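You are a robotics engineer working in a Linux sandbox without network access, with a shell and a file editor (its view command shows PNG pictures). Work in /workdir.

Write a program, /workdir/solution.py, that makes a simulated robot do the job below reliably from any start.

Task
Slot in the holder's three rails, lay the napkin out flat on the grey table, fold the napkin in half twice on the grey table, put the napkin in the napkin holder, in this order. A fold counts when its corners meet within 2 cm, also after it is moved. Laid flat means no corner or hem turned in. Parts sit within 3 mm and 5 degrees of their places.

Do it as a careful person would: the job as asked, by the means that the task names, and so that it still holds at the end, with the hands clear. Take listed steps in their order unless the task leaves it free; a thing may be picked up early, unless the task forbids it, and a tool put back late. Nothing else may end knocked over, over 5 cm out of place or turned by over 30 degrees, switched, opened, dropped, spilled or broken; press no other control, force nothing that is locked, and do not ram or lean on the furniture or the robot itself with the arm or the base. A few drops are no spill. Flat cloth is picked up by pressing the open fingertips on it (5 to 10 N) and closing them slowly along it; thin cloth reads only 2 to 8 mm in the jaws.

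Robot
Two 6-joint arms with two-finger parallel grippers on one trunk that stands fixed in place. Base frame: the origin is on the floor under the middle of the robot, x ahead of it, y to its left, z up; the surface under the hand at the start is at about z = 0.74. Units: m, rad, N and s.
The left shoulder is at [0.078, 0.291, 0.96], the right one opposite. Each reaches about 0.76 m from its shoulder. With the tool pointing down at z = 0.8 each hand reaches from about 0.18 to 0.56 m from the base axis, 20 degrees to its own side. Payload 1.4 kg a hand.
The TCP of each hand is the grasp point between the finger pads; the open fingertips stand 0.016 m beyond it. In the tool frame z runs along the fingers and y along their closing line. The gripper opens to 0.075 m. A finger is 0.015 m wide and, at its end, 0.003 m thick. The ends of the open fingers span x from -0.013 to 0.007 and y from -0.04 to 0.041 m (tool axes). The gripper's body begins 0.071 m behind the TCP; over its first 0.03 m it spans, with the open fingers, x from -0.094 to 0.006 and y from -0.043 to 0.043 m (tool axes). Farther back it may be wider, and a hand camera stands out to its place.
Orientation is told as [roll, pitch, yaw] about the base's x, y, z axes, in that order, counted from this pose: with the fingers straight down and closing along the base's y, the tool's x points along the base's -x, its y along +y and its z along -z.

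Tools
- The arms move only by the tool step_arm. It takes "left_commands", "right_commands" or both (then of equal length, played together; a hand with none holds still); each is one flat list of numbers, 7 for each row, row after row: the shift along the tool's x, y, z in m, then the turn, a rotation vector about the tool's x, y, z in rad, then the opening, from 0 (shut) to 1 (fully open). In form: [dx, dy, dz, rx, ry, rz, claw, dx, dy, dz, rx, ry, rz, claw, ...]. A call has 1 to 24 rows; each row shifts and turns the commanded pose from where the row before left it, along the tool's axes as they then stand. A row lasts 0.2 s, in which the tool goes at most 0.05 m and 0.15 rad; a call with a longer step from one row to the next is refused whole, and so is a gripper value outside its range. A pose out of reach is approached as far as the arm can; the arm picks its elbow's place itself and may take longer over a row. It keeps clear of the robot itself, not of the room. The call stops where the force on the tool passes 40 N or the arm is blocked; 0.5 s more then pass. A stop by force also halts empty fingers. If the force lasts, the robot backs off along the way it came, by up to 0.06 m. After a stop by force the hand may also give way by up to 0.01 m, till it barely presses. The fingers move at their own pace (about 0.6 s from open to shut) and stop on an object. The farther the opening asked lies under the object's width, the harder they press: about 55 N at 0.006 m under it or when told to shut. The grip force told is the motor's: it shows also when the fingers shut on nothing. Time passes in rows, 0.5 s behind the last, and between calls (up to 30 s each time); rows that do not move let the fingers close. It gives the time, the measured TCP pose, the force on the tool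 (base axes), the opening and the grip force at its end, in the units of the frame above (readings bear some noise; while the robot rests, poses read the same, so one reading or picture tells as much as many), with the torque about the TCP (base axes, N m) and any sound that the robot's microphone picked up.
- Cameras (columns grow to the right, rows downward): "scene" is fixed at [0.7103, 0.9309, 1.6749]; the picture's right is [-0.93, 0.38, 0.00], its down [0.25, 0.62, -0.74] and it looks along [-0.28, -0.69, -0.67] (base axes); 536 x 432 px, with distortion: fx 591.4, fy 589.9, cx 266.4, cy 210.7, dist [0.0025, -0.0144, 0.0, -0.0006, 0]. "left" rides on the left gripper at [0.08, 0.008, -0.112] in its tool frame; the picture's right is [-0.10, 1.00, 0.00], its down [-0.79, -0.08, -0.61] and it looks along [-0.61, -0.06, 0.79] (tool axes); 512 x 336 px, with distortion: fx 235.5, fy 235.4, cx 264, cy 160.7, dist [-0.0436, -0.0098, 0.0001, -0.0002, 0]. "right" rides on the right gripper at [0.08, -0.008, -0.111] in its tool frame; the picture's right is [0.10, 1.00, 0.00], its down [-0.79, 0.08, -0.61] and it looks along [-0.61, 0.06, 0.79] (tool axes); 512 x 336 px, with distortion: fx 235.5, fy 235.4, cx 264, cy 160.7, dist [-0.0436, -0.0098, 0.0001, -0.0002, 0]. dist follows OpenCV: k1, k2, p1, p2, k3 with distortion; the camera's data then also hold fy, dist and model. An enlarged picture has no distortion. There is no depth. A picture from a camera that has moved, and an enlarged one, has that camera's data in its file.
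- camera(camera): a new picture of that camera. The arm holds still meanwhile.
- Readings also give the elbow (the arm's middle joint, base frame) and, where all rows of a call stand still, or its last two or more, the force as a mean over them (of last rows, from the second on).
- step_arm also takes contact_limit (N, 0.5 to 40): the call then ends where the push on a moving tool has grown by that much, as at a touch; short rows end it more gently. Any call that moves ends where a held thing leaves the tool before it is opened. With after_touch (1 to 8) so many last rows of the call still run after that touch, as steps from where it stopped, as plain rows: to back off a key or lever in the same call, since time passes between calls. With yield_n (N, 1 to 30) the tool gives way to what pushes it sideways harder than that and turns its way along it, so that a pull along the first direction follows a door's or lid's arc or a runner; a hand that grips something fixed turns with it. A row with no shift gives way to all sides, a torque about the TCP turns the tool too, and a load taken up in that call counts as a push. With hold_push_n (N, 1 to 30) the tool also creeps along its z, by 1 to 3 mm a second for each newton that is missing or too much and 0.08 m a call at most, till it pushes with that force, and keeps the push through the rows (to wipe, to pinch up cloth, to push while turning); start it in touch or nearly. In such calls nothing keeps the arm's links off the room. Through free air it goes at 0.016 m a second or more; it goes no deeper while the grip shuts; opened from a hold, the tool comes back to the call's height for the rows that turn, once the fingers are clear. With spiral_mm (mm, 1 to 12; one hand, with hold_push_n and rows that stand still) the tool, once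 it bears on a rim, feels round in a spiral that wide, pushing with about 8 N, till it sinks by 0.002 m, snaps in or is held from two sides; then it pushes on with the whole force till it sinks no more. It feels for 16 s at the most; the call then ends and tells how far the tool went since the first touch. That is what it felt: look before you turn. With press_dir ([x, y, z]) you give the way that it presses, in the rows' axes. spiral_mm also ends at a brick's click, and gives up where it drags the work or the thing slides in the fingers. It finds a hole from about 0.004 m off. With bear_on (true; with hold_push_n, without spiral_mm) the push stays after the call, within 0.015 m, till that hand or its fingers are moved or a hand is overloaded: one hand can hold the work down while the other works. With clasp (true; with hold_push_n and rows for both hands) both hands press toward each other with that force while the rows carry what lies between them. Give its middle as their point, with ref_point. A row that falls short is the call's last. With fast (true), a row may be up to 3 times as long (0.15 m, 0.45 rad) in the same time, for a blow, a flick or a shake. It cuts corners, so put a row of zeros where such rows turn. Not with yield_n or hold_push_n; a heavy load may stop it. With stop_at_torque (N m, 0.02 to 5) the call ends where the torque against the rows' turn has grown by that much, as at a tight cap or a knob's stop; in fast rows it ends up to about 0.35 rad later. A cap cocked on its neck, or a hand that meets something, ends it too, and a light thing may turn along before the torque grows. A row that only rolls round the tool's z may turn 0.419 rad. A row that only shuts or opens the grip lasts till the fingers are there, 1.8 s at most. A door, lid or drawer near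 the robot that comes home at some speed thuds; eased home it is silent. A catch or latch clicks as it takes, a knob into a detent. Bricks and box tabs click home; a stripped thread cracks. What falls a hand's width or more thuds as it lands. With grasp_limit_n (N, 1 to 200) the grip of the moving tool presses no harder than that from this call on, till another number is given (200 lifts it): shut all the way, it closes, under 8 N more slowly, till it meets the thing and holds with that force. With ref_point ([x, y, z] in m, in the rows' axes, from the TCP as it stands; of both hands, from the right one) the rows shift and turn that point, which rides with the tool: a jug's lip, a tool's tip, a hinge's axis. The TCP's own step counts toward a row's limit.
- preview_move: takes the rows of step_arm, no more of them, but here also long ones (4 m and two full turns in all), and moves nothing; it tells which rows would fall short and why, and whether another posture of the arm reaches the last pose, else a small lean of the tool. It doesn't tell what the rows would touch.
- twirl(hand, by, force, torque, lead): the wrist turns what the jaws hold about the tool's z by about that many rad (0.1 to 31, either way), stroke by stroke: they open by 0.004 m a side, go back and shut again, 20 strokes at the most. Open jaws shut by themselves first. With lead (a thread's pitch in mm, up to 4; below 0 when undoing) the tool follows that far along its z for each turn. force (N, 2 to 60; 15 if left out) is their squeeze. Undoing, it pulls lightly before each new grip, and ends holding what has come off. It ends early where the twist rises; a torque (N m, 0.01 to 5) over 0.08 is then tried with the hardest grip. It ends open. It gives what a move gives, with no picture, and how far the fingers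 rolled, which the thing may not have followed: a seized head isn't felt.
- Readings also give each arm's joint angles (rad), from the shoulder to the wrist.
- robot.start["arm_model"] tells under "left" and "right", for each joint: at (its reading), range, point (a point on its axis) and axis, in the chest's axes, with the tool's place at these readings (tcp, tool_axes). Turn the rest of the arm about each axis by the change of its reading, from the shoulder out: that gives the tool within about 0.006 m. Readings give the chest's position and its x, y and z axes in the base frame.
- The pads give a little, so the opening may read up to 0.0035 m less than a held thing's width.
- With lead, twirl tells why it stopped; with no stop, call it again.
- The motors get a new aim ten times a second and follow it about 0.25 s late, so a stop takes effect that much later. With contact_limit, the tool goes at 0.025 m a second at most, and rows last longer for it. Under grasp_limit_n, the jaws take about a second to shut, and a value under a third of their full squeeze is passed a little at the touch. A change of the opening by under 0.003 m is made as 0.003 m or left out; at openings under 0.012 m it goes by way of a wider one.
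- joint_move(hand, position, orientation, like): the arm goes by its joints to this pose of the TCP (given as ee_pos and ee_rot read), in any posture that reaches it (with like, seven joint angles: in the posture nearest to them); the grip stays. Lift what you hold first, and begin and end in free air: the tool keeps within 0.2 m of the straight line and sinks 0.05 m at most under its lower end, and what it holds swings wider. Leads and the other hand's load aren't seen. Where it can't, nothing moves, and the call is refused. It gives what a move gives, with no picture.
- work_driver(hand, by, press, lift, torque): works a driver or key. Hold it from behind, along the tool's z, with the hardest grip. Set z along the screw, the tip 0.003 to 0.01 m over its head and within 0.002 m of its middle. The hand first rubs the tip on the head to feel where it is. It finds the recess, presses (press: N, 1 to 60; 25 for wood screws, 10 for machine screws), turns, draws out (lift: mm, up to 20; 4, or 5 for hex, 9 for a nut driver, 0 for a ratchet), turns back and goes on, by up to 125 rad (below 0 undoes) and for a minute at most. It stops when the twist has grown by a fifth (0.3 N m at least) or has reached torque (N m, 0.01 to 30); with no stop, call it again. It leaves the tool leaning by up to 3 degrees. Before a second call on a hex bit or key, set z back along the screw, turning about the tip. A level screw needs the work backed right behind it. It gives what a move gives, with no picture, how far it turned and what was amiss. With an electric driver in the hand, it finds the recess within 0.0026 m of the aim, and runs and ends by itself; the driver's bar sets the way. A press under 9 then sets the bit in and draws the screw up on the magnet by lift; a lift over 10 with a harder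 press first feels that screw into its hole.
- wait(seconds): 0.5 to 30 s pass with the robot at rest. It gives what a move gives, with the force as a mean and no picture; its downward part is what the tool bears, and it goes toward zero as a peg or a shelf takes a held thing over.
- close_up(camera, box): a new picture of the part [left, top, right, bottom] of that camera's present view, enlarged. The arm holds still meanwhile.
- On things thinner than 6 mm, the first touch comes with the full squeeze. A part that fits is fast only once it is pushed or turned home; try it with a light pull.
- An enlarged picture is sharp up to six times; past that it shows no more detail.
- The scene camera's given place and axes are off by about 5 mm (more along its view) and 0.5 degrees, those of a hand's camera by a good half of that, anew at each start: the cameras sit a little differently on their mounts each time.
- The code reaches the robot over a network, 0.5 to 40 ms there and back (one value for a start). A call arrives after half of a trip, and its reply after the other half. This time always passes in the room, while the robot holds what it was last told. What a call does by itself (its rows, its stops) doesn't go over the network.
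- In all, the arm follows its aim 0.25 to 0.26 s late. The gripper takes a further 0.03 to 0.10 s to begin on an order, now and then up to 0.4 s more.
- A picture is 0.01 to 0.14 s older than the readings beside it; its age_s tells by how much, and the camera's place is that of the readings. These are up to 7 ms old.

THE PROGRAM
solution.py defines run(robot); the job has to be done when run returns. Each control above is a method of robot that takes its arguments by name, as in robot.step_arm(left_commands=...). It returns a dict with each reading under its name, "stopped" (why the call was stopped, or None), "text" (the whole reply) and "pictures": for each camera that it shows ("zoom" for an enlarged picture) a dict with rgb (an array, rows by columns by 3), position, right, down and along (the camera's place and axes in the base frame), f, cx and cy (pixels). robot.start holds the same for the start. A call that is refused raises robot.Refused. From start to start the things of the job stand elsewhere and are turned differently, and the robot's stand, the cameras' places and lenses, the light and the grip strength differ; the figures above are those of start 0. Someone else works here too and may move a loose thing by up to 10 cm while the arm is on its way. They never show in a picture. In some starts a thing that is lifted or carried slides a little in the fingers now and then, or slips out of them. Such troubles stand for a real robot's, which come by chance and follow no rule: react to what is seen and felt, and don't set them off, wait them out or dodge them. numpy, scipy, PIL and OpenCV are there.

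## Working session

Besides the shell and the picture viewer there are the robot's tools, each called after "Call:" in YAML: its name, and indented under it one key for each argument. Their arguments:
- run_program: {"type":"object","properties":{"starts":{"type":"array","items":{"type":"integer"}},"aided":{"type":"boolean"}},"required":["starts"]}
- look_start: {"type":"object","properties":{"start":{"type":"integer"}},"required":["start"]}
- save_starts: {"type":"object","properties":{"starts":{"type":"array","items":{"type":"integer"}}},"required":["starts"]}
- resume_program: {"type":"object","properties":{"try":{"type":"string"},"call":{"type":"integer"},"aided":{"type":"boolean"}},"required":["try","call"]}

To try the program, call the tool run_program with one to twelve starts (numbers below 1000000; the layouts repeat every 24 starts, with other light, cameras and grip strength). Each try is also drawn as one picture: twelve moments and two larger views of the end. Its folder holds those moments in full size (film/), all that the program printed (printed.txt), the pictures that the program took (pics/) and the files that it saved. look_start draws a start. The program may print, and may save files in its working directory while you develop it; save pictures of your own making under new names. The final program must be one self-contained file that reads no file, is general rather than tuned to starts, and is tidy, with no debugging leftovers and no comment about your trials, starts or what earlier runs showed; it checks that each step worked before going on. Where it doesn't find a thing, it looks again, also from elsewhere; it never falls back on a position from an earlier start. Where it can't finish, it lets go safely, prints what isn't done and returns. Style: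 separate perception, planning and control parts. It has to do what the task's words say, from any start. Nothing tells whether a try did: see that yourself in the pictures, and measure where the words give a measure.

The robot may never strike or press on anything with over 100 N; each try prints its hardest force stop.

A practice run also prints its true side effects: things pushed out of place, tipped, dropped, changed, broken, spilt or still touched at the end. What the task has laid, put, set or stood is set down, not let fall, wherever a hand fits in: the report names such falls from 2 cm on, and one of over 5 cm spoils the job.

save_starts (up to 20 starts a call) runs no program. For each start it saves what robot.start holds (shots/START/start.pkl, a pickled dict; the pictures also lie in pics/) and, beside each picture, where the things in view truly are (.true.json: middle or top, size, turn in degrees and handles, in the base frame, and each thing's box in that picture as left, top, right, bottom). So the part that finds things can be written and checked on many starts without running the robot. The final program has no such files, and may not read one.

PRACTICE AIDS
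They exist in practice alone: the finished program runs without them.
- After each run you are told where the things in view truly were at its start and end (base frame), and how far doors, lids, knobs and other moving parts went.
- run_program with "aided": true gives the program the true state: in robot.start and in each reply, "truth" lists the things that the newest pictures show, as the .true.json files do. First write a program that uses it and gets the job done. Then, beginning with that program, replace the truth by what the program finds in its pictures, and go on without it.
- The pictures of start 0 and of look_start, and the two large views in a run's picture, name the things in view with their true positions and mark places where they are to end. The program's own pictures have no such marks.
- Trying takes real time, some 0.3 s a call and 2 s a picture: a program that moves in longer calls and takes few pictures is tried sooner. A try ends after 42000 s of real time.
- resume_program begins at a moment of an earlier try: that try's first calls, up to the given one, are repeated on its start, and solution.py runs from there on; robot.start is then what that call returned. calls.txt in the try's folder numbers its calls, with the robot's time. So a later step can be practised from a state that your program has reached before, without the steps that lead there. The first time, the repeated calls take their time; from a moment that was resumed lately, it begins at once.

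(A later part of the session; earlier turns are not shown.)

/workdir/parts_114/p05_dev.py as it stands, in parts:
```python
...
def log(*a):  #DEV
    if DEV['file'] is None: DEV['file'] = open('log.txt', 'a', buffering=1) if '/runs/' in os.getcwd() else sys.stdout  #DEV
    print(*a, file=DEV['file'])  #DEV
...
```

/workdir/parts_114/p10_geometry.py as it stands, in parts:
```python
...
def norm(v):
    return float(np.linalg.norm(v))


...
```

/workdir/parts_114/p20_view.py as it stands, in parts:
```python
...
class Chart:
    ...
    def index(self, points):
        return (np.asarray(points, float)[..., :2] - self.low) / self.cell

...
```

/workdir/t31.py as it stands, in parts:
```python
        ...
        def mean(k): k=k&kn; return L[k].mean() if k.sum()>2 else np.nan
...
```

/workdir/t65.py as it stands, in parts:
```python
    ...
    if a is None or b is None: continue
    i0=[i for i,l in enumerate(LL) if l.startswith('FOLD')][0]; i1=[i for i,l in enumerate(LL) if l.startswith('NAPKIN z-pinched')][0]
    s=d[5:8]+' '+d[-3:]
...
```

```bash
cd /workdir && cat f2.py; cat fc.py; ls runs | sed 's/_.*//' | uniq -c | tail -16; cat sv.py
```

```text
import sys,glob,re,ast,numpy as np
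for g in sys.argv[1:]:
  for d in sorted(glob.glob('runs/'+g)):
    on=False; c0=None
    for l in open(d+'/log.txt'):
        if l.startswith('NAPKIN'): c=np.array(ast.literal_eval(l[l.index('[['):l.index(']]')+2]))[:,:2].astype(float); tag=l.split()[1]
        if l.startswith('FOLD {'):
            if 'None' in l: continue
            on=True; c0=c; far=np.argsort(c[:,1])[:2]; near=np.argsort(c[:,1])[2:]; R=far[np.argsort(c[far,0])]; L=near[np.argsort(c[near,0])]
            P=ast.literal_eval(l[5:]); out=[d[5:].replace('_start',':'),'aim L%+d R%+d'%(P['left'][0]*1000-c[L,0].mean(),P['right'][0]*1000-c[R,0].mean())]; 
        if not on: continue
        if l.startswith('  widths {'): out.append('w'+','.join(k[0]+str(round(v*1e4)) for k,v in ast.literal_eval(l[9:l.index('}')+1]).items()))
        if l.startswith('NAPKIN') and tag in('hems','z-pinched'): out.append('L%+d%+d R%+d%+d'%(*(c-c0)[L,0],*(c-c0)[R,0]))
        if l.startswith('NAPKIN') and tag=='z-laid':
            y=-.55; p=c@np.array([[np.cos(y),-np.sin(y)],[np.sin(y),np.cos(y)]]); out.append('=> L%+d R%+d shear %+d'%((p[L[1]]-p[L[0]])[1],(p[R[1]]-p[R[0]])[1],(p[L[1]]-p[L[0]])[0]))
        if l.startswith('FOLD1'): on=False; print(' | '.join(out))
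import sys,glob,re,ast,numpy as np
S=np.array([[-1,-1],[1,-1],[1,1],[-1,1]])*165.
def resid(c):
    best=None
    for Q in (S,S[::-1]):
        w=np.ones(4)
        for _ in range(8):
            m=(c*w[:,None]).sum(0)/w.sum(); q=(Q*w[:,None]).sum(0)/w.sum(); z=((c-m)@[1,1j]*np.conj((Q-q)@[1,1j])*w).sum(); z/=abs(z)
            r=abs((c-m)@[1,1j]-z*((Q-q)@[1,1j])); w=1/(1+(r/4)**2)
        if best is None or r.sum()<best.sum(): best=r
    return best
if __name__=='__main__':
 for d in sorted(sum([glob.glob('runs/'+g) for g in sys.argv[1].split(',')],[])):
    L=open(d+'/log.txt').readlines(); out=[]
    for i,l in enumerate(L):
        if l.startswith('NAPKIN check1'):
            s=[x for x in L[i:i+4] if x.startswith('SHEET')]
            if not s: continue
            c=np.array(ast.literal_eval(l[l.index('[['):l.index(']]')+2])).astype(float); m=re.findall(r'\[([^\]]*)\]',s[0]); op=float(l.split()[3])
            if op<.9: continue
            n=[x for x in L[:i] if x.startswith('  pic')][-1].split()[1]; r=resid(c[:,:2]); k=r.argmax()
            out.append(f"{n}: {op:.2f} c{r[k]:.0f}z{c[k,2]-740:.0f} top{float(l.split()[5])*1000-740:.0f} {'x'.join(m[1].replace('.','').split())} r{','.join(m[2].replace('.','').split()[:3])}")
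    print(d[14:],' | '.join(out))
      6 102
      6 103
     10 104
      1 105
      1 106
      1 107
      1 108
      1 109
      1 110
     12 111
     12 112
      5 113
     12 114
      4 115
      4 116
      4 117
# python sv.py run cam tagprefix cols scale [crop l,t,r,b] [slice]
from lib import *
import re
ims=[]; os.system('rm -f view/a.png')
for run in sum([sorted(glob.glob('runs/'+g)) for g in sys.argv[1].split(',')],[]):
  for cam in sys.argv[2].split(','):
    L=[m for m in re.findall(r'  pic (\d+) (\w+) (\S+)',open(run+'/log.txt').read()) if m[1]==cam and any(m[2].startswith(t) for t in sys.argv[3].split(','))]
    for n,c,t in eval('L[%s]'%(sys.argv[7] if len(sys.argv)>7 else ':')):
        d=pickle.load(open(f'{run}/rec/{int(n):03d}.pkl','rb')); im=cv2.imdecode(d['pic']['rgb'],1); sc=float(sys.argv[5])
        if c=='scene': im=cv2.resize(im,(512,412))[38:374]
        if len(sys.argv)>6 and sys.argv[6]!='-': l,t0,r,bm=eval(sys.argv[6]); im=im[t0:bm,l:r]
        im=cv2.resize(im,None,fx=sc,fy=sc,interpolation=cv2.INTER_AREA if sc<1 else cv2.INTER_CUBIC); text(im,f"{run.split('start')[-1]}:{n} {t}"); ims.append(im)
grid(ims,'view/a.png',int(sys.argv[4])); print(len(ims))
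```

```bash
cd /workdir && python sv.py '114_*' left at0.065 3 0.9 - 0:1
```

```text
12
```

View /workdir/view/a.png

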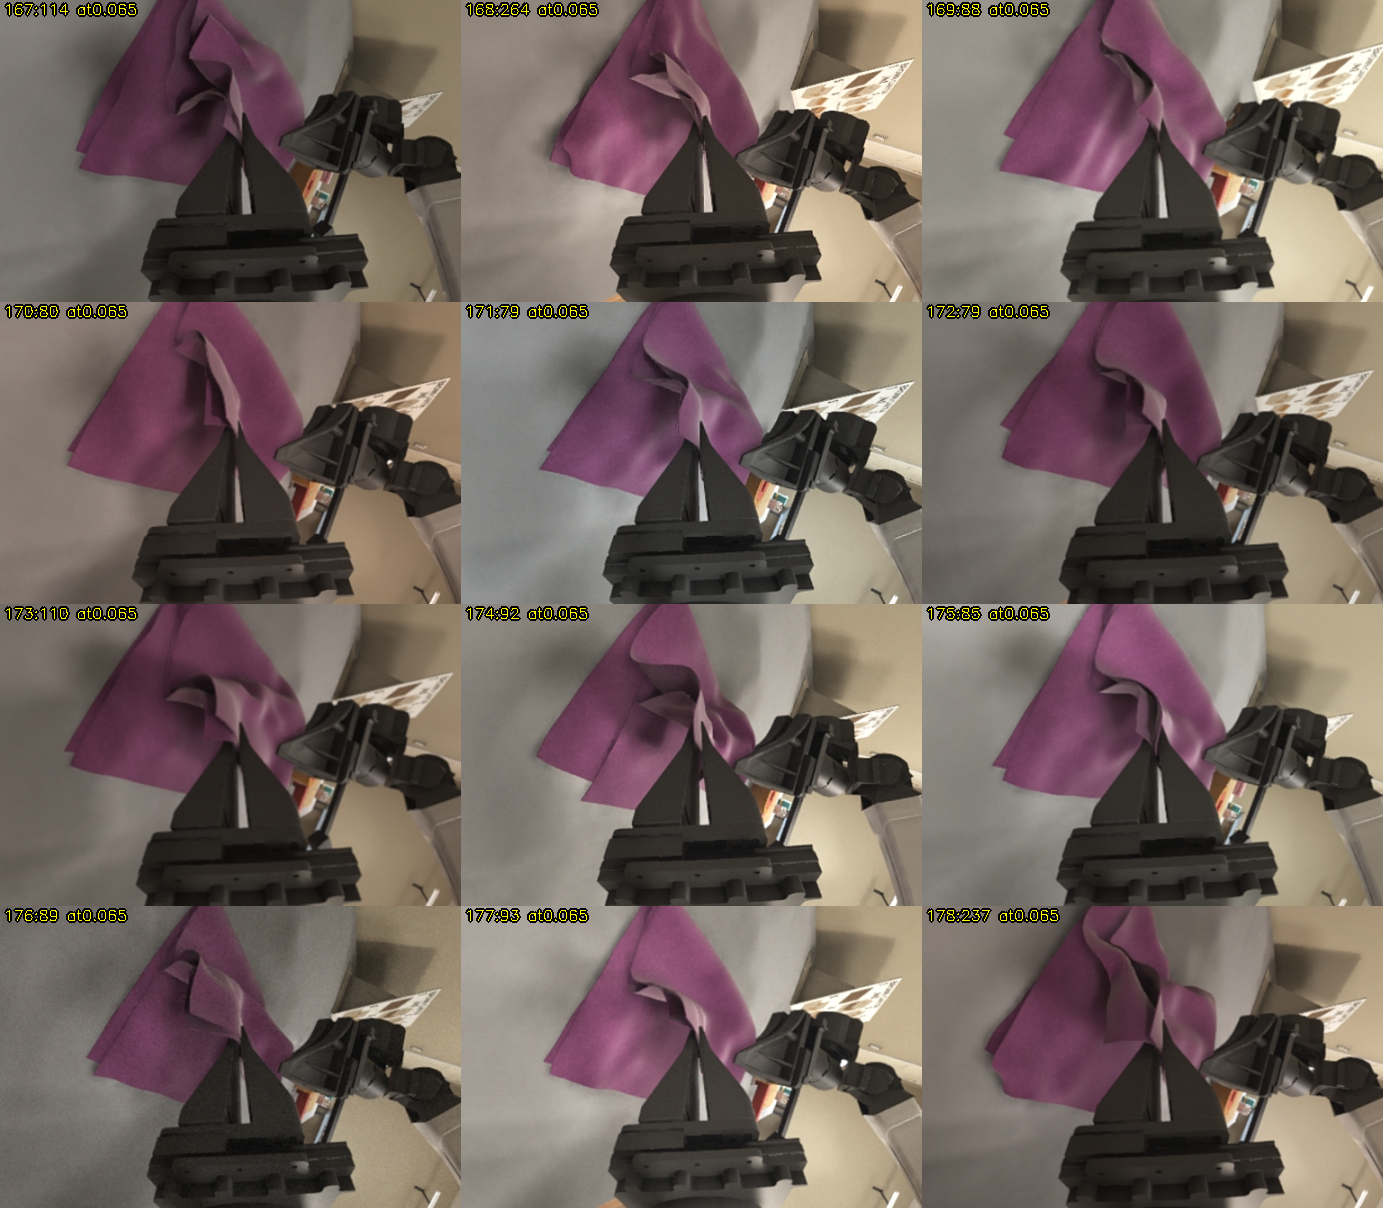

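```bash
cd /workdir && cat > ft.py <<'E'
# per-layer fold errors: python ft.py globs
import sys,glob,re,ast,numpy as np
def rows(globs):
  for d in sorted(sum([glob.glob('runs/'+g) for g in globs.split(',')],[])):
    H={}; n=0; c=None; rounds=0; F=None
    for l in open(d+'/log.txt'):
        if l.startswith('GRIPS'): rounds+=1
        if l.startswith('HEM'):
            H[l.split()[1]]=np.array(ast.literal_eval(l[l.index('[['):]),float)
            if l.split()[1]=='left' and 'before' in H:
                b=H['before'][:4]; near=np.argsort(b[:,0])[:2]
                top,bot=sorted(near,key=lambda i:-b[i,2]) if F is None else sorted(near,key=lambda i:-F[i,0])
                far=lambda i:[j for j in ((i+1)%4,(i-1)%4) if j not in near][0]
                n+=1; yield d,n,rounds,dict(H),top,bot,far(top),far(bot); H={}
        if l.startswith('NAPKIN z-pinched'): F=np.array(ast.literal_eval(l[l.index('[['):l.index(']]')+2]),float)
if __name__=='__main__':
  f=lambda v:'(%+3d,%+3d)'%tuple(v[:2]); A=[]
  print('run        rounds Fnear     Ffar      hold(t-b) hold-tip | L2-L1     L4-L3     top-low@land  @left  aimerr  max')
  for d,n,r,H,t,b,ft,fb in rows(sys.argv[1]):
    B,L,N,S=H['before'],H['left'],H['land'],H['aside']
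    top=lambda X:(X[t]+X[b]-X[ft]-X[fb])/2
    m=np.linalg.norm(L[:4,None,:2]-L[None,:4,:2],axis=-1).max()
    v=[B[t]-B[b],B[ft]-B[fb],S[t]-S[b],(H['at'][t]+H['at'][b])/2-H['at'][4],L[fb]-L[ft],L[t]-L[b],top(N),top(L),(N[ft]+N[fb])/2]
    print(d[5:].replace('_start',':'),n,'%2d'%r,*map(f,v),'%3d'%m, 'z',L[[ft,fb,b,t],2].astype(int))
    if m<35: A.append(np.array(v)[:,:2])
  print('mean        ',*map(f,np.mean(A,0))); print('std         ',*map(f,np.std(A,0)))
E
python ft.py '111_*,112_*,113_*,114_*,117_*'
```

```text
run        rounds Fnear     Ffar      hold(t-b) hold-tip | L2-L1     L4-L3     top-low@land  @left  aimerr  max
111:146 1  1 ( -3, +1) ( -4, +4) ( -1, +5) (-30,+61) ( -8, -6) ( -4, +0) ( +9, -1) ( +1, +5) ( +7,+11)  10 z [1 1 2 6]
111:147 1  1 ( -4, +1) ( -6, +6) ( -6, -1) (-27,+59) (-10, -6) ( -1, +0) ( +6, -6) ( -1, +1) (+11,+11)  11 z [1 2 3 4]
111:148 1  1 ( -2, +1) ( -6, +0) ( +1, +8) (-25,+56) (-17, -7) ( -3, -1) ( +9, -5) ( -1, +4) (+12, +5)  18 z [1 2 3 5]
111:150 1  2 ( -4, +2) ( -4, +2) ( -8, -3) (-37,+50) (-15, -4) ( +0, -1) ( +5,-14) ( -2,-10) ( -1,+13)  16 z [1 1 5 6]
111:151 1  1 ( +3, -3) ( +2,-12) (+16, +1) (-38,+55) (-31, -7) (-99,+152) ( +6,+41) ( +7,+43) (+60,-108) 181 z [1 1 2 2]
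111:151 2  5 ( +7, +1) ( +6, -2) ( +9, -1) (-32,+54) ( -3, -2) (+10, +1) (+12, -3) ( +2, -4) ( +0, +5)  10 z [1 1 3 7]
111:152 1  6 ( +8, +1) ( +2, -1) ( +6, -1) (-43,+48) ( -8, -7) ( +9, +1) ( +5,-10) ( -1, -2) ( -4, +7)  11 z [1 1 2 2]
111:153 1  2 ( +6, -1) ( +4, -8) (+15, -5) (-41,+55) ( -4, -2) ( +6, +0) (+21, -1) ( +4, +0) ( -6, +5)   9 z [ 1  1  2 10]
111:155 1  5 ( +4, +2) ( +2, -4) (+12, +6) (-42,+60) (-20,-17) ( +2, +2) ( +4, -1) ( -2, +3) ( +2,+13)  26 z [4 1 2 8]
112:154 1  2 ( +1,-26) ( +2, -2) ( -6,-26) (-34,+37) ( -9,-10) ( -1,-21) ( +9,-23) ( -7,-23) ( +6, +3)  40 z [1 1 3 6]
112:156 1  6 (+17, +1) (+10,-26) (+15, -4) (-46,+49) ( -3, -4) (+15, +2) (+22, -2) (+16, +6) (-19, +6)  26 z [1 6 5 3]
112:157 1  1 ( +1, +3) ( -2, +1) ( +6, +1) (-41,+56) ( -7, -4) ( +2, +1) (+14, -2) ( +5, -1) ( -6, +7)  10 z [1 1 2 5]
112:160 1  2 ( +0, +1) ( +0,+11) ( +1, -2) (-42,+55) (-24,-32) ( +0, +0) (+25,+17) (+12,+17) (-16, -8)  40 z [1 1 3 4]
112:161 1  2 ( +8, +2) ( +6, -2) ( +6, +3) (-41,+60) ( -6, -5) ( -7, -2) (+19, -6) (+15, -3) ( -4,+14)  22 z [ 1  1 28 33]
112:162 1  1 (-11, +0) (-14,+24) ( -7, +1) (-30,+53) (-23,-18) (-14, -3) (+11,-10) ( +2, -7) ( +9,+14)  29 z [1 1 2 5]
112:162 2  2 ( +7, +2) ( +2, -8) (+13, -1) (-37,+56) ( -7, -2) ( +7, +2) (+14, -3) ( +1, +0) ( +3,+11)   8 z [1 1 2 5]
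112:163 1  2 (-18, -5) (-23,+40) (-13, -3) (-24,+58) (-44,-45) (-27,+13) (+10,-15) ( +8, -6) (+16,+10)  62 z [ 1  1 15 19]
112:163 2  5 ( +5, -1) ( +5, -1) ( +2, -2) (-34,+54) ( -2, -8) ( -3, -2) (+24, +4) (+15, +7) ( -4, -2)  21 z [ 1 10 14 14]
112:164 1  1 (+11, +1) ( +8,-10) (+15, +2) (-37,+63) (-16,-12) ( +4, -1) (+14, -8) ( +7, -1) ( +2,+18)  20 z [1 1 1 9]
112:165 1  1 ( -2, +1) ( -5, +4) ( +3, +2) (-48,+52) (-11, -4) ( -1, +0) ( +1, -6) ( -6, -5) ( -3,+12)  13 z [1 1 2 8]
114:167 1  6 ( +8, +3) ( +2, -2) ( +8, -3) (-31,+56) ( -9, -6) ( +2, -5) (+10, -6) ( -4, -9) ( +5, +7)  17 z [1 1 4 6]
114:168 1 24 (+13, +3) (+19,+17) ( +3, +2) (-17,+58) (+14,-20) (+23, +3) (+18, +4) ( +9, +8) ( +8, +1)  28 z [ 2  2 12  4]
114:169 1  2 ( -2, +0) (-10, +4) ( +1, -3) (-32,+56) (-22, -9) ( -2, -2) (+10, -3) ( +0, -1) (+12, +9)  23 z [1 2 2 2]
114:169 2 14 ( -6, -2) (-28, -6) ( -1, -3) (-21,+63) (-41, +4) ( -8, -2) ( +5, +7) ( +0,+12) (+21, -1)  41 z [1 2 8 9]
114:170 1  1 ( -5, +2) ( -6, +8) ( +3, +4) (-27,+57) ( -9, -5) ( -4, +0) (+14, -4) ( +7, +0) ( +4, +9)  14 z [1 3 3 6]
114:171 1  1 ( -2, +0) ( -3, +2) ( -2, -2) (-29,+55) (-12, -4) ( +0, -1) ( +0, -5) ( -3, +0) (+12, +6)  12 z [1 1 1 2]
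114:172 1  1 ( -4, -1) ( -7, +8) ( -4, +2) (-26,+58) (-17,-14) ( -1, +1) ( +8, -3) ( -3, +1) (+16, +6)  22 z [1 1 3 8]
114:172 2  5 ( -2, +1) ( -5, +2) ( -3, -3) (-29,+57) (-13, -5) ( +0, -1) ( +9, +1) ( -2, +3) (+14, +3)  13 z [1 1 1 2]
114:173 1  1 ( +3, +7) ( +7, -5) ( +4, +2) (-40,+56) ( -7, -7) ( -1, +2) (+12, -9) (+12, +1) ( -3, +4)  16 z [1 1 2 3]
114:174 1  2 ( -1,+13) ( -2,+21) ( -7, +6) (-41,+54) (-18,-51) (-11, +6) (+15,+13) (+16,+24) (-15,-11)  56 z [1 1 2 1]
114:175 1  1 ( +1, +5) ( +2, +6) ( +2, +0) (-35,+49) ( -7,-10) ( +3, -1) (+13, +4) ( -2, +0) ( -5, -6)  12 z [1 2 3 8]
114:176 1  1 ( +6, +2) ( +5, +2) ( +7, +1) (-40,+58) ( -8,-10) ( +7, +2) ( +4, +4) ( +3,+11) ( -6, +2)  20 z [1 3 2 5]
114:177 1  2 (-10, +9) ( -1, +5) ( -4, +2) (-41,+55) ( -6, -7) ( -2, +1) (+18, +4) (+10, +9) (-12, +2)  18 z [1 2 4 4]
114:178 1 16 ( +3,+22) (+15,+13) (+12,+12) (-33,+41) ( -7,-20) ( -1,-25) ( -7,-14) (-10, -2) (+19,+11)  28 z [1 1 3 7]
117:185 1  2 ( +5, +0) ( +5, +2) ( +7, -3) (-38,+54) ( -5,-11) ( +4, +0) (+28,+13) ( +7, +9) ( -5, -5)  19 z [1 1 1 2]
mean         ( +2, +2) ( +0, +1) ( +3, +0) (-34,+55) ( -9, -8) ( +1, +0) (+11, -3) ( +2, +0) ( +2, +7)
std          ( +6, +4) ( +7, +8) ( +6, +3) ( +6, +4) ( +7, +5) ( +6, +4) ( +7, +5) ( +6, +5) ( +8, +5)
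```

```bash
cd /workdir && python f2.py '114_*' '117_*' | cut -c1-170; sed -n '/def find_napkin/,$p' parts/p70_job.py | grep -v "#DEV"; sed -n '/def travel/,/def find_holder/p' parts/p70_job.py | grep -v "#DEV" | head -50
```

```text
114:167 | aim L-1 R-12 | wl18,r18 | L+17-20 R+23-17 | => L+2 R-1 shear +7
114:168 | aim L+3 R+0 | wl22,r19 | L+20-17 R+23-19 | => L+1 R+16 shear +11
114:169 | aim L+0 R-2 | wl18,r18 | L+17-19 R+22-16 | => L+0 R+4 shear -3
114:169 | aim L-3 R+1 | wl21,r18 | L+18-18 R+18-20 | => L-1 R-4 shear -6
114:170 | aim L-3 R-9 | wl18,r19 | L+15-20 R+21-19 | => L+1 R+7 shear -4
114:171 | aim L-2 R-15 | wl18,r19 | L+18-19 R+19-14 | => L+0 R+2 shear -2
114:172 | aim L-3 R-11 | wl18,r20 | L+20-17 R+23-15 | => L-1 R+8 shear -3
114:172 | aim L-4 R-8 | wl18,r19 | L+19-17 R+22-14 | => L+1 R+0 shear -1
114:173 | aim L+4 R+1 | wl18,r18 | L+17-20 R+21-18 | => L+6 R-5 shear +0
114:174 | aim L-3 R-6 | wl18,r21 | L+19-20 R+48-20 | => L+13 R+22 shear -1
114:174 | aim L+0 R-8 | wl18,r18 | L+17-23 R+14-22 | => L+16 R-2 shear +20
114:175 | aim L+4 R-17 | wl19,r19 | L+21-18 R+24-17 | => L+2 R+6 shear -1
114:176 | aim L+11 R+2 | wl23,r23 | L+18-22 R+17-15 | => L+1 R+1 shear +7
114:177 | aim L+9 R+2 | wl19,r22 | L+19-17 R+21-16 | => L+11 R+5 shear -10
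114:178 | aim L+2 R-10 | wl22,r19 | L+28-27 R+14-16 | => L+22 R+13 shear +5
117:185 | aim L+1 R-5 | wl19,r19 | L+13-24 R+21-22 | => L+0 R+2 shear +4
    def find_napkin(self, near):
        """Surveys the table round this place, then the holder, and then the table's far end."""
        for place in (near, self.holder.p - [0.05, 0.08, 0.0], near - [0.0, 0.25, 0.0]):
            napkin = self.survey(place)
            if napkin is not None and napkin.found:
                return napkin
        raise Halt("the napkin was not found")

    def survey(self, near):
        """Looks at the napkin from both sides, and again where part of it was not seen."""
        rig, sights, napkin = self.rig, [], None
        goals = {arm: view_pose(arm, near + [0.0, 0.1 * arm.side, 0.0], -arm.side * np.pi / 2, 0.36, 0.5)
                 for arm in self.arms}
        for _ in range(5):
            goals = {arm: pose for arm, pose in goals.items() if pose is not None}
            if not goals:
                break
            self.travel(goals, JAW_TRAVEL)
            sights += [Sight(rig.look(arm.name)) for arm in goals]
            napkin = Napkin(sights, self.keep_out)
            if not napkin.found or len(napkin.unseen) < 40:
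                break
            gap = napkin.unseen[np.linalg.norm(napkin.unseen - napkin.unseen.mean(axis=0), axis=1).argmin()]
            arm = rig.left if gap[1] > 0.05 else rig.right
            self.rest([rig.other(arm)])
            goals = {arm: view_pose(arm, gap, heading(outward(arm, gap)), 0.35)}
        return napkin
    def travel(self, goals, opening=None, settle=0.0):
        """Takes the arms to these poses, rising clear of the table first. An arm that gets stuck draws off and tries again."""
        for _ in range(3):
            rise = {arm: Way(arm.goal.shifted((self.TRAVEL_Z - arm.tip[2]) * UP)) for arm in goals
                    if arm.tip[2] < self.TRAVEL_Z - 0.03}
            joints = {arm: arm.chain.solve(rise[arm].pose, arm.goal_q)[0] if arm in rise else arm.goal_q for arm in self.arms}
            idle = [arm for arm in self.arms if arm.tip[2] > self.TRAVEL_Z - 0.03 and arm.opening > 0]
            swings = [{arm: Way(pose, opening if arm in goals else None, swing=True) for arm, pose in stage.items()}
                      for stage in plan_route(joints, goals, idle)]
            done = self.rig.move(*([rise] if rise else []), *swings, speed=0.04, free=False)
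            if done or all(arm.pose.gap(pose)[0] < 0.03 and arm.pose.gap(pose)[1] < 0.2 for arm, pose in goals.items()):
                break
            for arm in goals:
                room = at_height([0.36, 0.25 * arm.side], max(arm.tip[2], self.TRAVEL_Z))
                self.rig.go(arm, arm.goal.shifted(0.06 * unit(room - arm.tip)), free=False)
        for arm in goals:
            self.rig.renew(arm)
        if settle:
            self.rig.settle(list(goals), settle)

    def rest(self, arms, place=rest_pose):
        away = {arm: pose for arm, pose in zip(arms, map(place, arms)) if norm(pose.p - arm.pose.p) > 0.03}
        if away:
            self.travel(away)

    def sight_holder(self, arm, view, anew=False):
        """Measures the holder in a hand's picture; anew, it may have been moved. Gives its pose in that picture, or None."""
        guess, score = spot_holder(view, self.holder)
        if score < 0.1:
            return None
        seen, agree, spread = fit_holder(view, guess, np.r_[[0.02] * 3, [0.08] * 3],
                                         rails=[guess @ place for place in self.slotted], pearls=PEARLS if anew else ())
        if agree < (50 if anew else 90):
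            return None
        if anew:
            self.calibration.forget_holder(seen)
        self.calibration.add_holder(arm, view, seen, spread)
        return seen

    def look_at_holder(self, arm, yaw=0.0):
        """Finds the holder again. Gives a picture of the whole of it, and its pose in that picture."""
        for turn in yaw + np.array([0.0, 0.0, 0.3, -0.3, 0.6]):
            pose = view_pose(arm, self.holder.p - 0.04 * direction(turn), turn, 0.36, 0.55)
            if pose is not None:
                self.travel({arm: pose}, JAW_TRAVEL)
                view, before = self.rig.look(arm.name), self.holder
                seen = self.sight_holder(arm, view, anew=True)
                if seen is not None and norm(self.holder.p - before.p) < 0.025:
                    return view, seen
        raise Halt("the holder was lost from sight")
```

```bash
cd /workdir && sed -n '/def look_over/,/def find_napkin/p' parts/p70_job.py; sed -n '/^class Way/,$p' parts/p60_control.py | grep -v "#DEV" | sed -n '1,12p;/def move/,$p'
```

```text
    def look_over(self, arm, sheet, yaw, z):
        """The sheet, which stands so high, as this arm's camera sees it from above. None if it is not there."""
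        pose = view_pose(arm, sheet.frame.p - (sheet.half[1] - 0.08) * direction(yaw), yaw, 0.3, 0.25)
        if pose is None:
            return sheet
        self.travel({arm: pose}, JAW_TRAVEL)
        DEV['tag'] = 'over'  #DEV
        seen = sheet.measured(self.sight_of(self.rig.look(arm.name), z))
        if seen: log('  over', arm.name, ((sheet.frame.inverse() @ seen.frame).p * 1000).round(1), round(seen.frame.yaw - sheet.frame.yaw, 3), (seen.half * 2000).round(), (seen.faults[:4] * 1000).round())  #DEV
        return seen if seen is not None and norm(seen.frame.p - sheet.frame.p) < 0.04 else None

    def see_sheet(self, place, half):
        """The napkin about this place on the table as a sheet, or None. A hand looks at a corner that the scene camera can't see."""
        self.clear_view(Sheet(place, half + 0.02).rim)
        DEV['tag'] = 'z-check'  #DEV
        sheet = self.sheet_in(self.rig.zoom(place.p, half[0] + 0.085), place, half)
        if sheet is not None and sheet.has_size(half) and len(sheet.ragged(half)) == 0:
            hidden = sheet.rim[np.isnan(sheet.faults) & Sheet.CORNERS] - sheet.frame.p
            for arm in [arm for arm in self.arms if (arm.side * hidden[:, 1] > 0).any()]:
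                seen = self.look_over(arm, sheet, -0.7 * arm.side, TABLE_Z + 0.003)
                sheet.faults = np.where(np.isnan(sheet.faults), (seen or sheet).faults, sheet.faults)
        return sheet

    def check_sheet(self, place, half):
        """The napkin as a sheet of these half sizes, if it lies neatly about this place on the table; else None."""
        sheet = self.see_sheet(place, half)
        if sheet and 'judge' in DEV: return Sheet(sheet.frame, half)  #DEV
        return Sheet(sheet.frame, half) if sheet is not None and sheet.is_neat(half) else None

    def check_quarter(self, place, yaw):
        """The quarter about this place, if it lies neatly and its corners meet; else None.

        The left hand looks toward yaw at the open corner, from above and from low down, where the layers' edges cast shadows."""
        arm, sheet = self.rig.left, Sheet(place, QUARTERED)
        for target, height, slant in ((0.6, 0.3, 0.3), (0.87, 0.17, 1.2)):
            pose = view_pose(arm, sheet.at(target, -target), yaw, height, slant)
            if pose is None:
                return None
            self.travel({arm: pose}, JAW_TRAVEL)
            DEV['tag'] = tag = 'w-' + ('holder' if place.p[2] > TABLE_Z + .004 else 'table') + ('-top' if slant < 1 else '-low')  #DEV
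            view = self.rig.look(arm.name)
            if sheet.faults is None:
                sheet = self.sheet_in(view, place, QUARTERED)
                if sheet is None or not sheet.has_size(QUARTERED) or len(sheet.ragged(QUARTERED)):
                    return None
                DEV['tag'] = 'c' + tag[1:]; f = flat_pose(at_height(sheet.at(1, 1), place.p[2]), sheet.frame.yaw + np.pi / 4); log('  crease ends', round(1000 * min(1, corner_gap(self.rig.zoom(f @ [-0.014, 0, 0], 0.05, arm.name, view), f))))  #DEV
            corner = flat_pose(at_height(sheet.at(1, -1), place.p[2]), sheet.frame.yaw - np.pi / 4)
            DEV['tag'] = 's' + tag[1:]  #DEV
            gap = corner_gap(self.rig.zoom(corner @ [-0.014, 0.0, 0.0], 0.05, arm.name, view), corner)
            c = corners_true(); log('GAP', tag[2:], round(1000 * min(gap, 1)), 'true', c is not None and round(1000 * np.linalg.norm(c[:, None] - c, axis=-1).max()))  #DEV
            if gap > CORNERS_MEET:
                return None
        return Sheet(sheet.frame, QUARTERED)

    def find_napkin(self, near):
class Way:
    """A waypoint: the tool's pose, the jaws' opening and the force to push with. None keeps the pose or opening."""

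    def __init__(self, pose=None, opening=None, push=(0.0, 0.0, 0.0), swing=False):
        self.pose, self.opening, self.push, self.swing = pose, opening, np.array(push, float), swing


class Rig:
    """The robot's arms and cameras."""

    def __init__(self, robot):
        self.robot = robot
    def move(self, *legs, speed=0.035, settle=0.0, free=True, **options):
        """Runs legs, each a dict from arm to Way, the arms in step. speed is in metres a row.

        With settle, it corrects the end till it is that near. A move in free air that falls short
        is tried once more. Tells whether it ran to its end."""
        tracks = {arm: [] for arm in self.arms.values() if any(arm in leg for leg in legs)}
        for number, leg in enumerate(legs):
            count = max(self.rows_for(arm, way, speed) for arm, way in leg.items())
            parts = np.arange(1, count + 1) / count
            if number == len(legs) - 1 and count > 1:
                parts = np.r_[parts[:-1], 1 - 0.3 / count, 1.0]
            for arm, track in tracks.items():
                track += self.track(arm, leg.get(arm, Way(push=arm.push)), parts)
        ends = {arm: Way(arm.goal, arm.opening) for arm in tracks}
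        done = self.play(tracks, **options)
        if free and not done and not self.reply["stopped"]:
            done = self.move(ends, speed=speed, free=False)
        if done and settle:
            self.settle(list(tracks), settle)
        return done

    def go(self, arm, pose=None, opening=None, push=(0.0, 0.0, 0.0), swing=False, **options):
        return self.move({arm: Way(pose, opening, push, swing)}, **options)

    def settle(self, arms, within, tries=3):
        for _ in range(tries):
            off = [arm for arm in arms if norm(arm.miss) > within or arm.goal.gap(arm.pose)[1] > 8 * within]
            if not off:
                return
            self.play({arm: [(arm.trim(), arm.opening)] for arm in off})

    @staticmethod
    def rows_for(arm, way, speed):
        q = arm.goal_q if way.pose is None else arm.chain.solve(way.pose, None if way.swing else arm.goal_q)[0]
        shift, turn = arm.goal.gap(arm.chain.forward(q))
        turn = max(turn, np.abs(q - arm.goal_q).max() * (1.0 if way.swing else 0.5))
        jaws = 0.0 if way.opening is None else abs(way.opening - arm.opening)
        return int(np.ceil(max(shift / speed, turn / min(0.13, 6 * speed), norm(way.push - arm.push) / 4,
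                               jaws / speed if speed < 0.01 else 0.0, 0.5)))

    @staticmethod
    def track(arm, way, parts):
        """The aims and openings of one leg: straight, or by the joints if it is a swing."""
        begin, begin_q, push, opening = arm.goal, arm.goal_q, arm.push, arm.opening
        end = begin if way.pose is None else way.pose
        end_q = arm.chain.solve(end)[0] if way.swing else None
        arm.opening = opening if way.opening is None else float(np.clip(way.opening, 0, JAW_TRAVEL))
        rows = []
        for part in parts:
            if way.swing:
                q = begin_q + part * (end_q - begin_q)
            else:
                q = arm.chain.solve(begin.toward(end, part), arm.goal_q)[0]
            rows.append((arm.advance(q, push + part * (way.push - push)), opening + part * (arm.opening - opening)))
        return rows

    def play(self, tracks, **options):
        """Sends tracks of (aim, opening) as rows that keep to the robot's limits."""
        rows = {arm: [] for arm in tracks}
        last = {arm: arm.aim_q for arm in tracks}
        for aims in zip(*tracks.values()):
            gaps = [arm.told.forward(last[arm]).gap(arm.told.forward(q)) for arm, (q, _) in zip(tracks, aims)]
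            count = int(np.ceil(max(max(shift / 0.047, turn / 0.143, 0.5) for shift, turn in gaps)))
            for arm, (q, opening) in zip(tracks, aims):
                for before, after in zip(np.linspace(last[arm], q, count + 1), np.linspace(last[arm], q, count + 1)[1:]):
                    step = arm.told.forward(before).inverse() @ arm.told.forward(after)
                    rows[arm].append((after, [*step.p, *rotvec(step.R), opening / JAW_TRAVEL]))
                last[arm] = q
        for first in range(0, len(next(iter(rows.values()))), 24):
            chunks = {arm: rows[arm][first:first + 24] for arm in rows}
            self.read(self.robot.step_arm(**{arm.name + "_commands": [float(v) for _, row in chunk for v in row]
                                             for arm, chunk in chunks.items()}, **options))
            for arm, chunk in chunks.items():
                arm.aim_q = chunk[-1][0]
            if self.reply["stopped"]:
                for arm in chunks:
                    arm.restart()
                return False
            short = [arm for arm in chunks if arm.name + " hand out of reach" in self.reply["text"]]
            if short:
                for arm in chunks:
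                    arm.restart()
                    self.resync(arm)
                return False
        return True

    def resync(self, arm):
        """Sets the robot's command to where the arm is. Tells whether the robot took that."""
        try:
            reply = self.robot.joint_move(hand=arm.name, position=self.reply[arm.name + "_ee_pos"],
                                          orientation=self.reply[arm.name + "_ee_rot"], like=self.reply[arm.name + "_joint angles"])
        except self.robot.Refused:
            return False
        arm.restart()
        self.read(reply)
        return True

    def renew(self, arm):
        """Commands an arm in free air anew, if it rests farther from its goal than friction accounts for."""
        goal = arm.goal
        if (np.abs(arm.goal_q - arm.q) > 1.2 * arm.AHEAD).any() and self.resync(arm):
            self.go(arm, goal, free=False)
```

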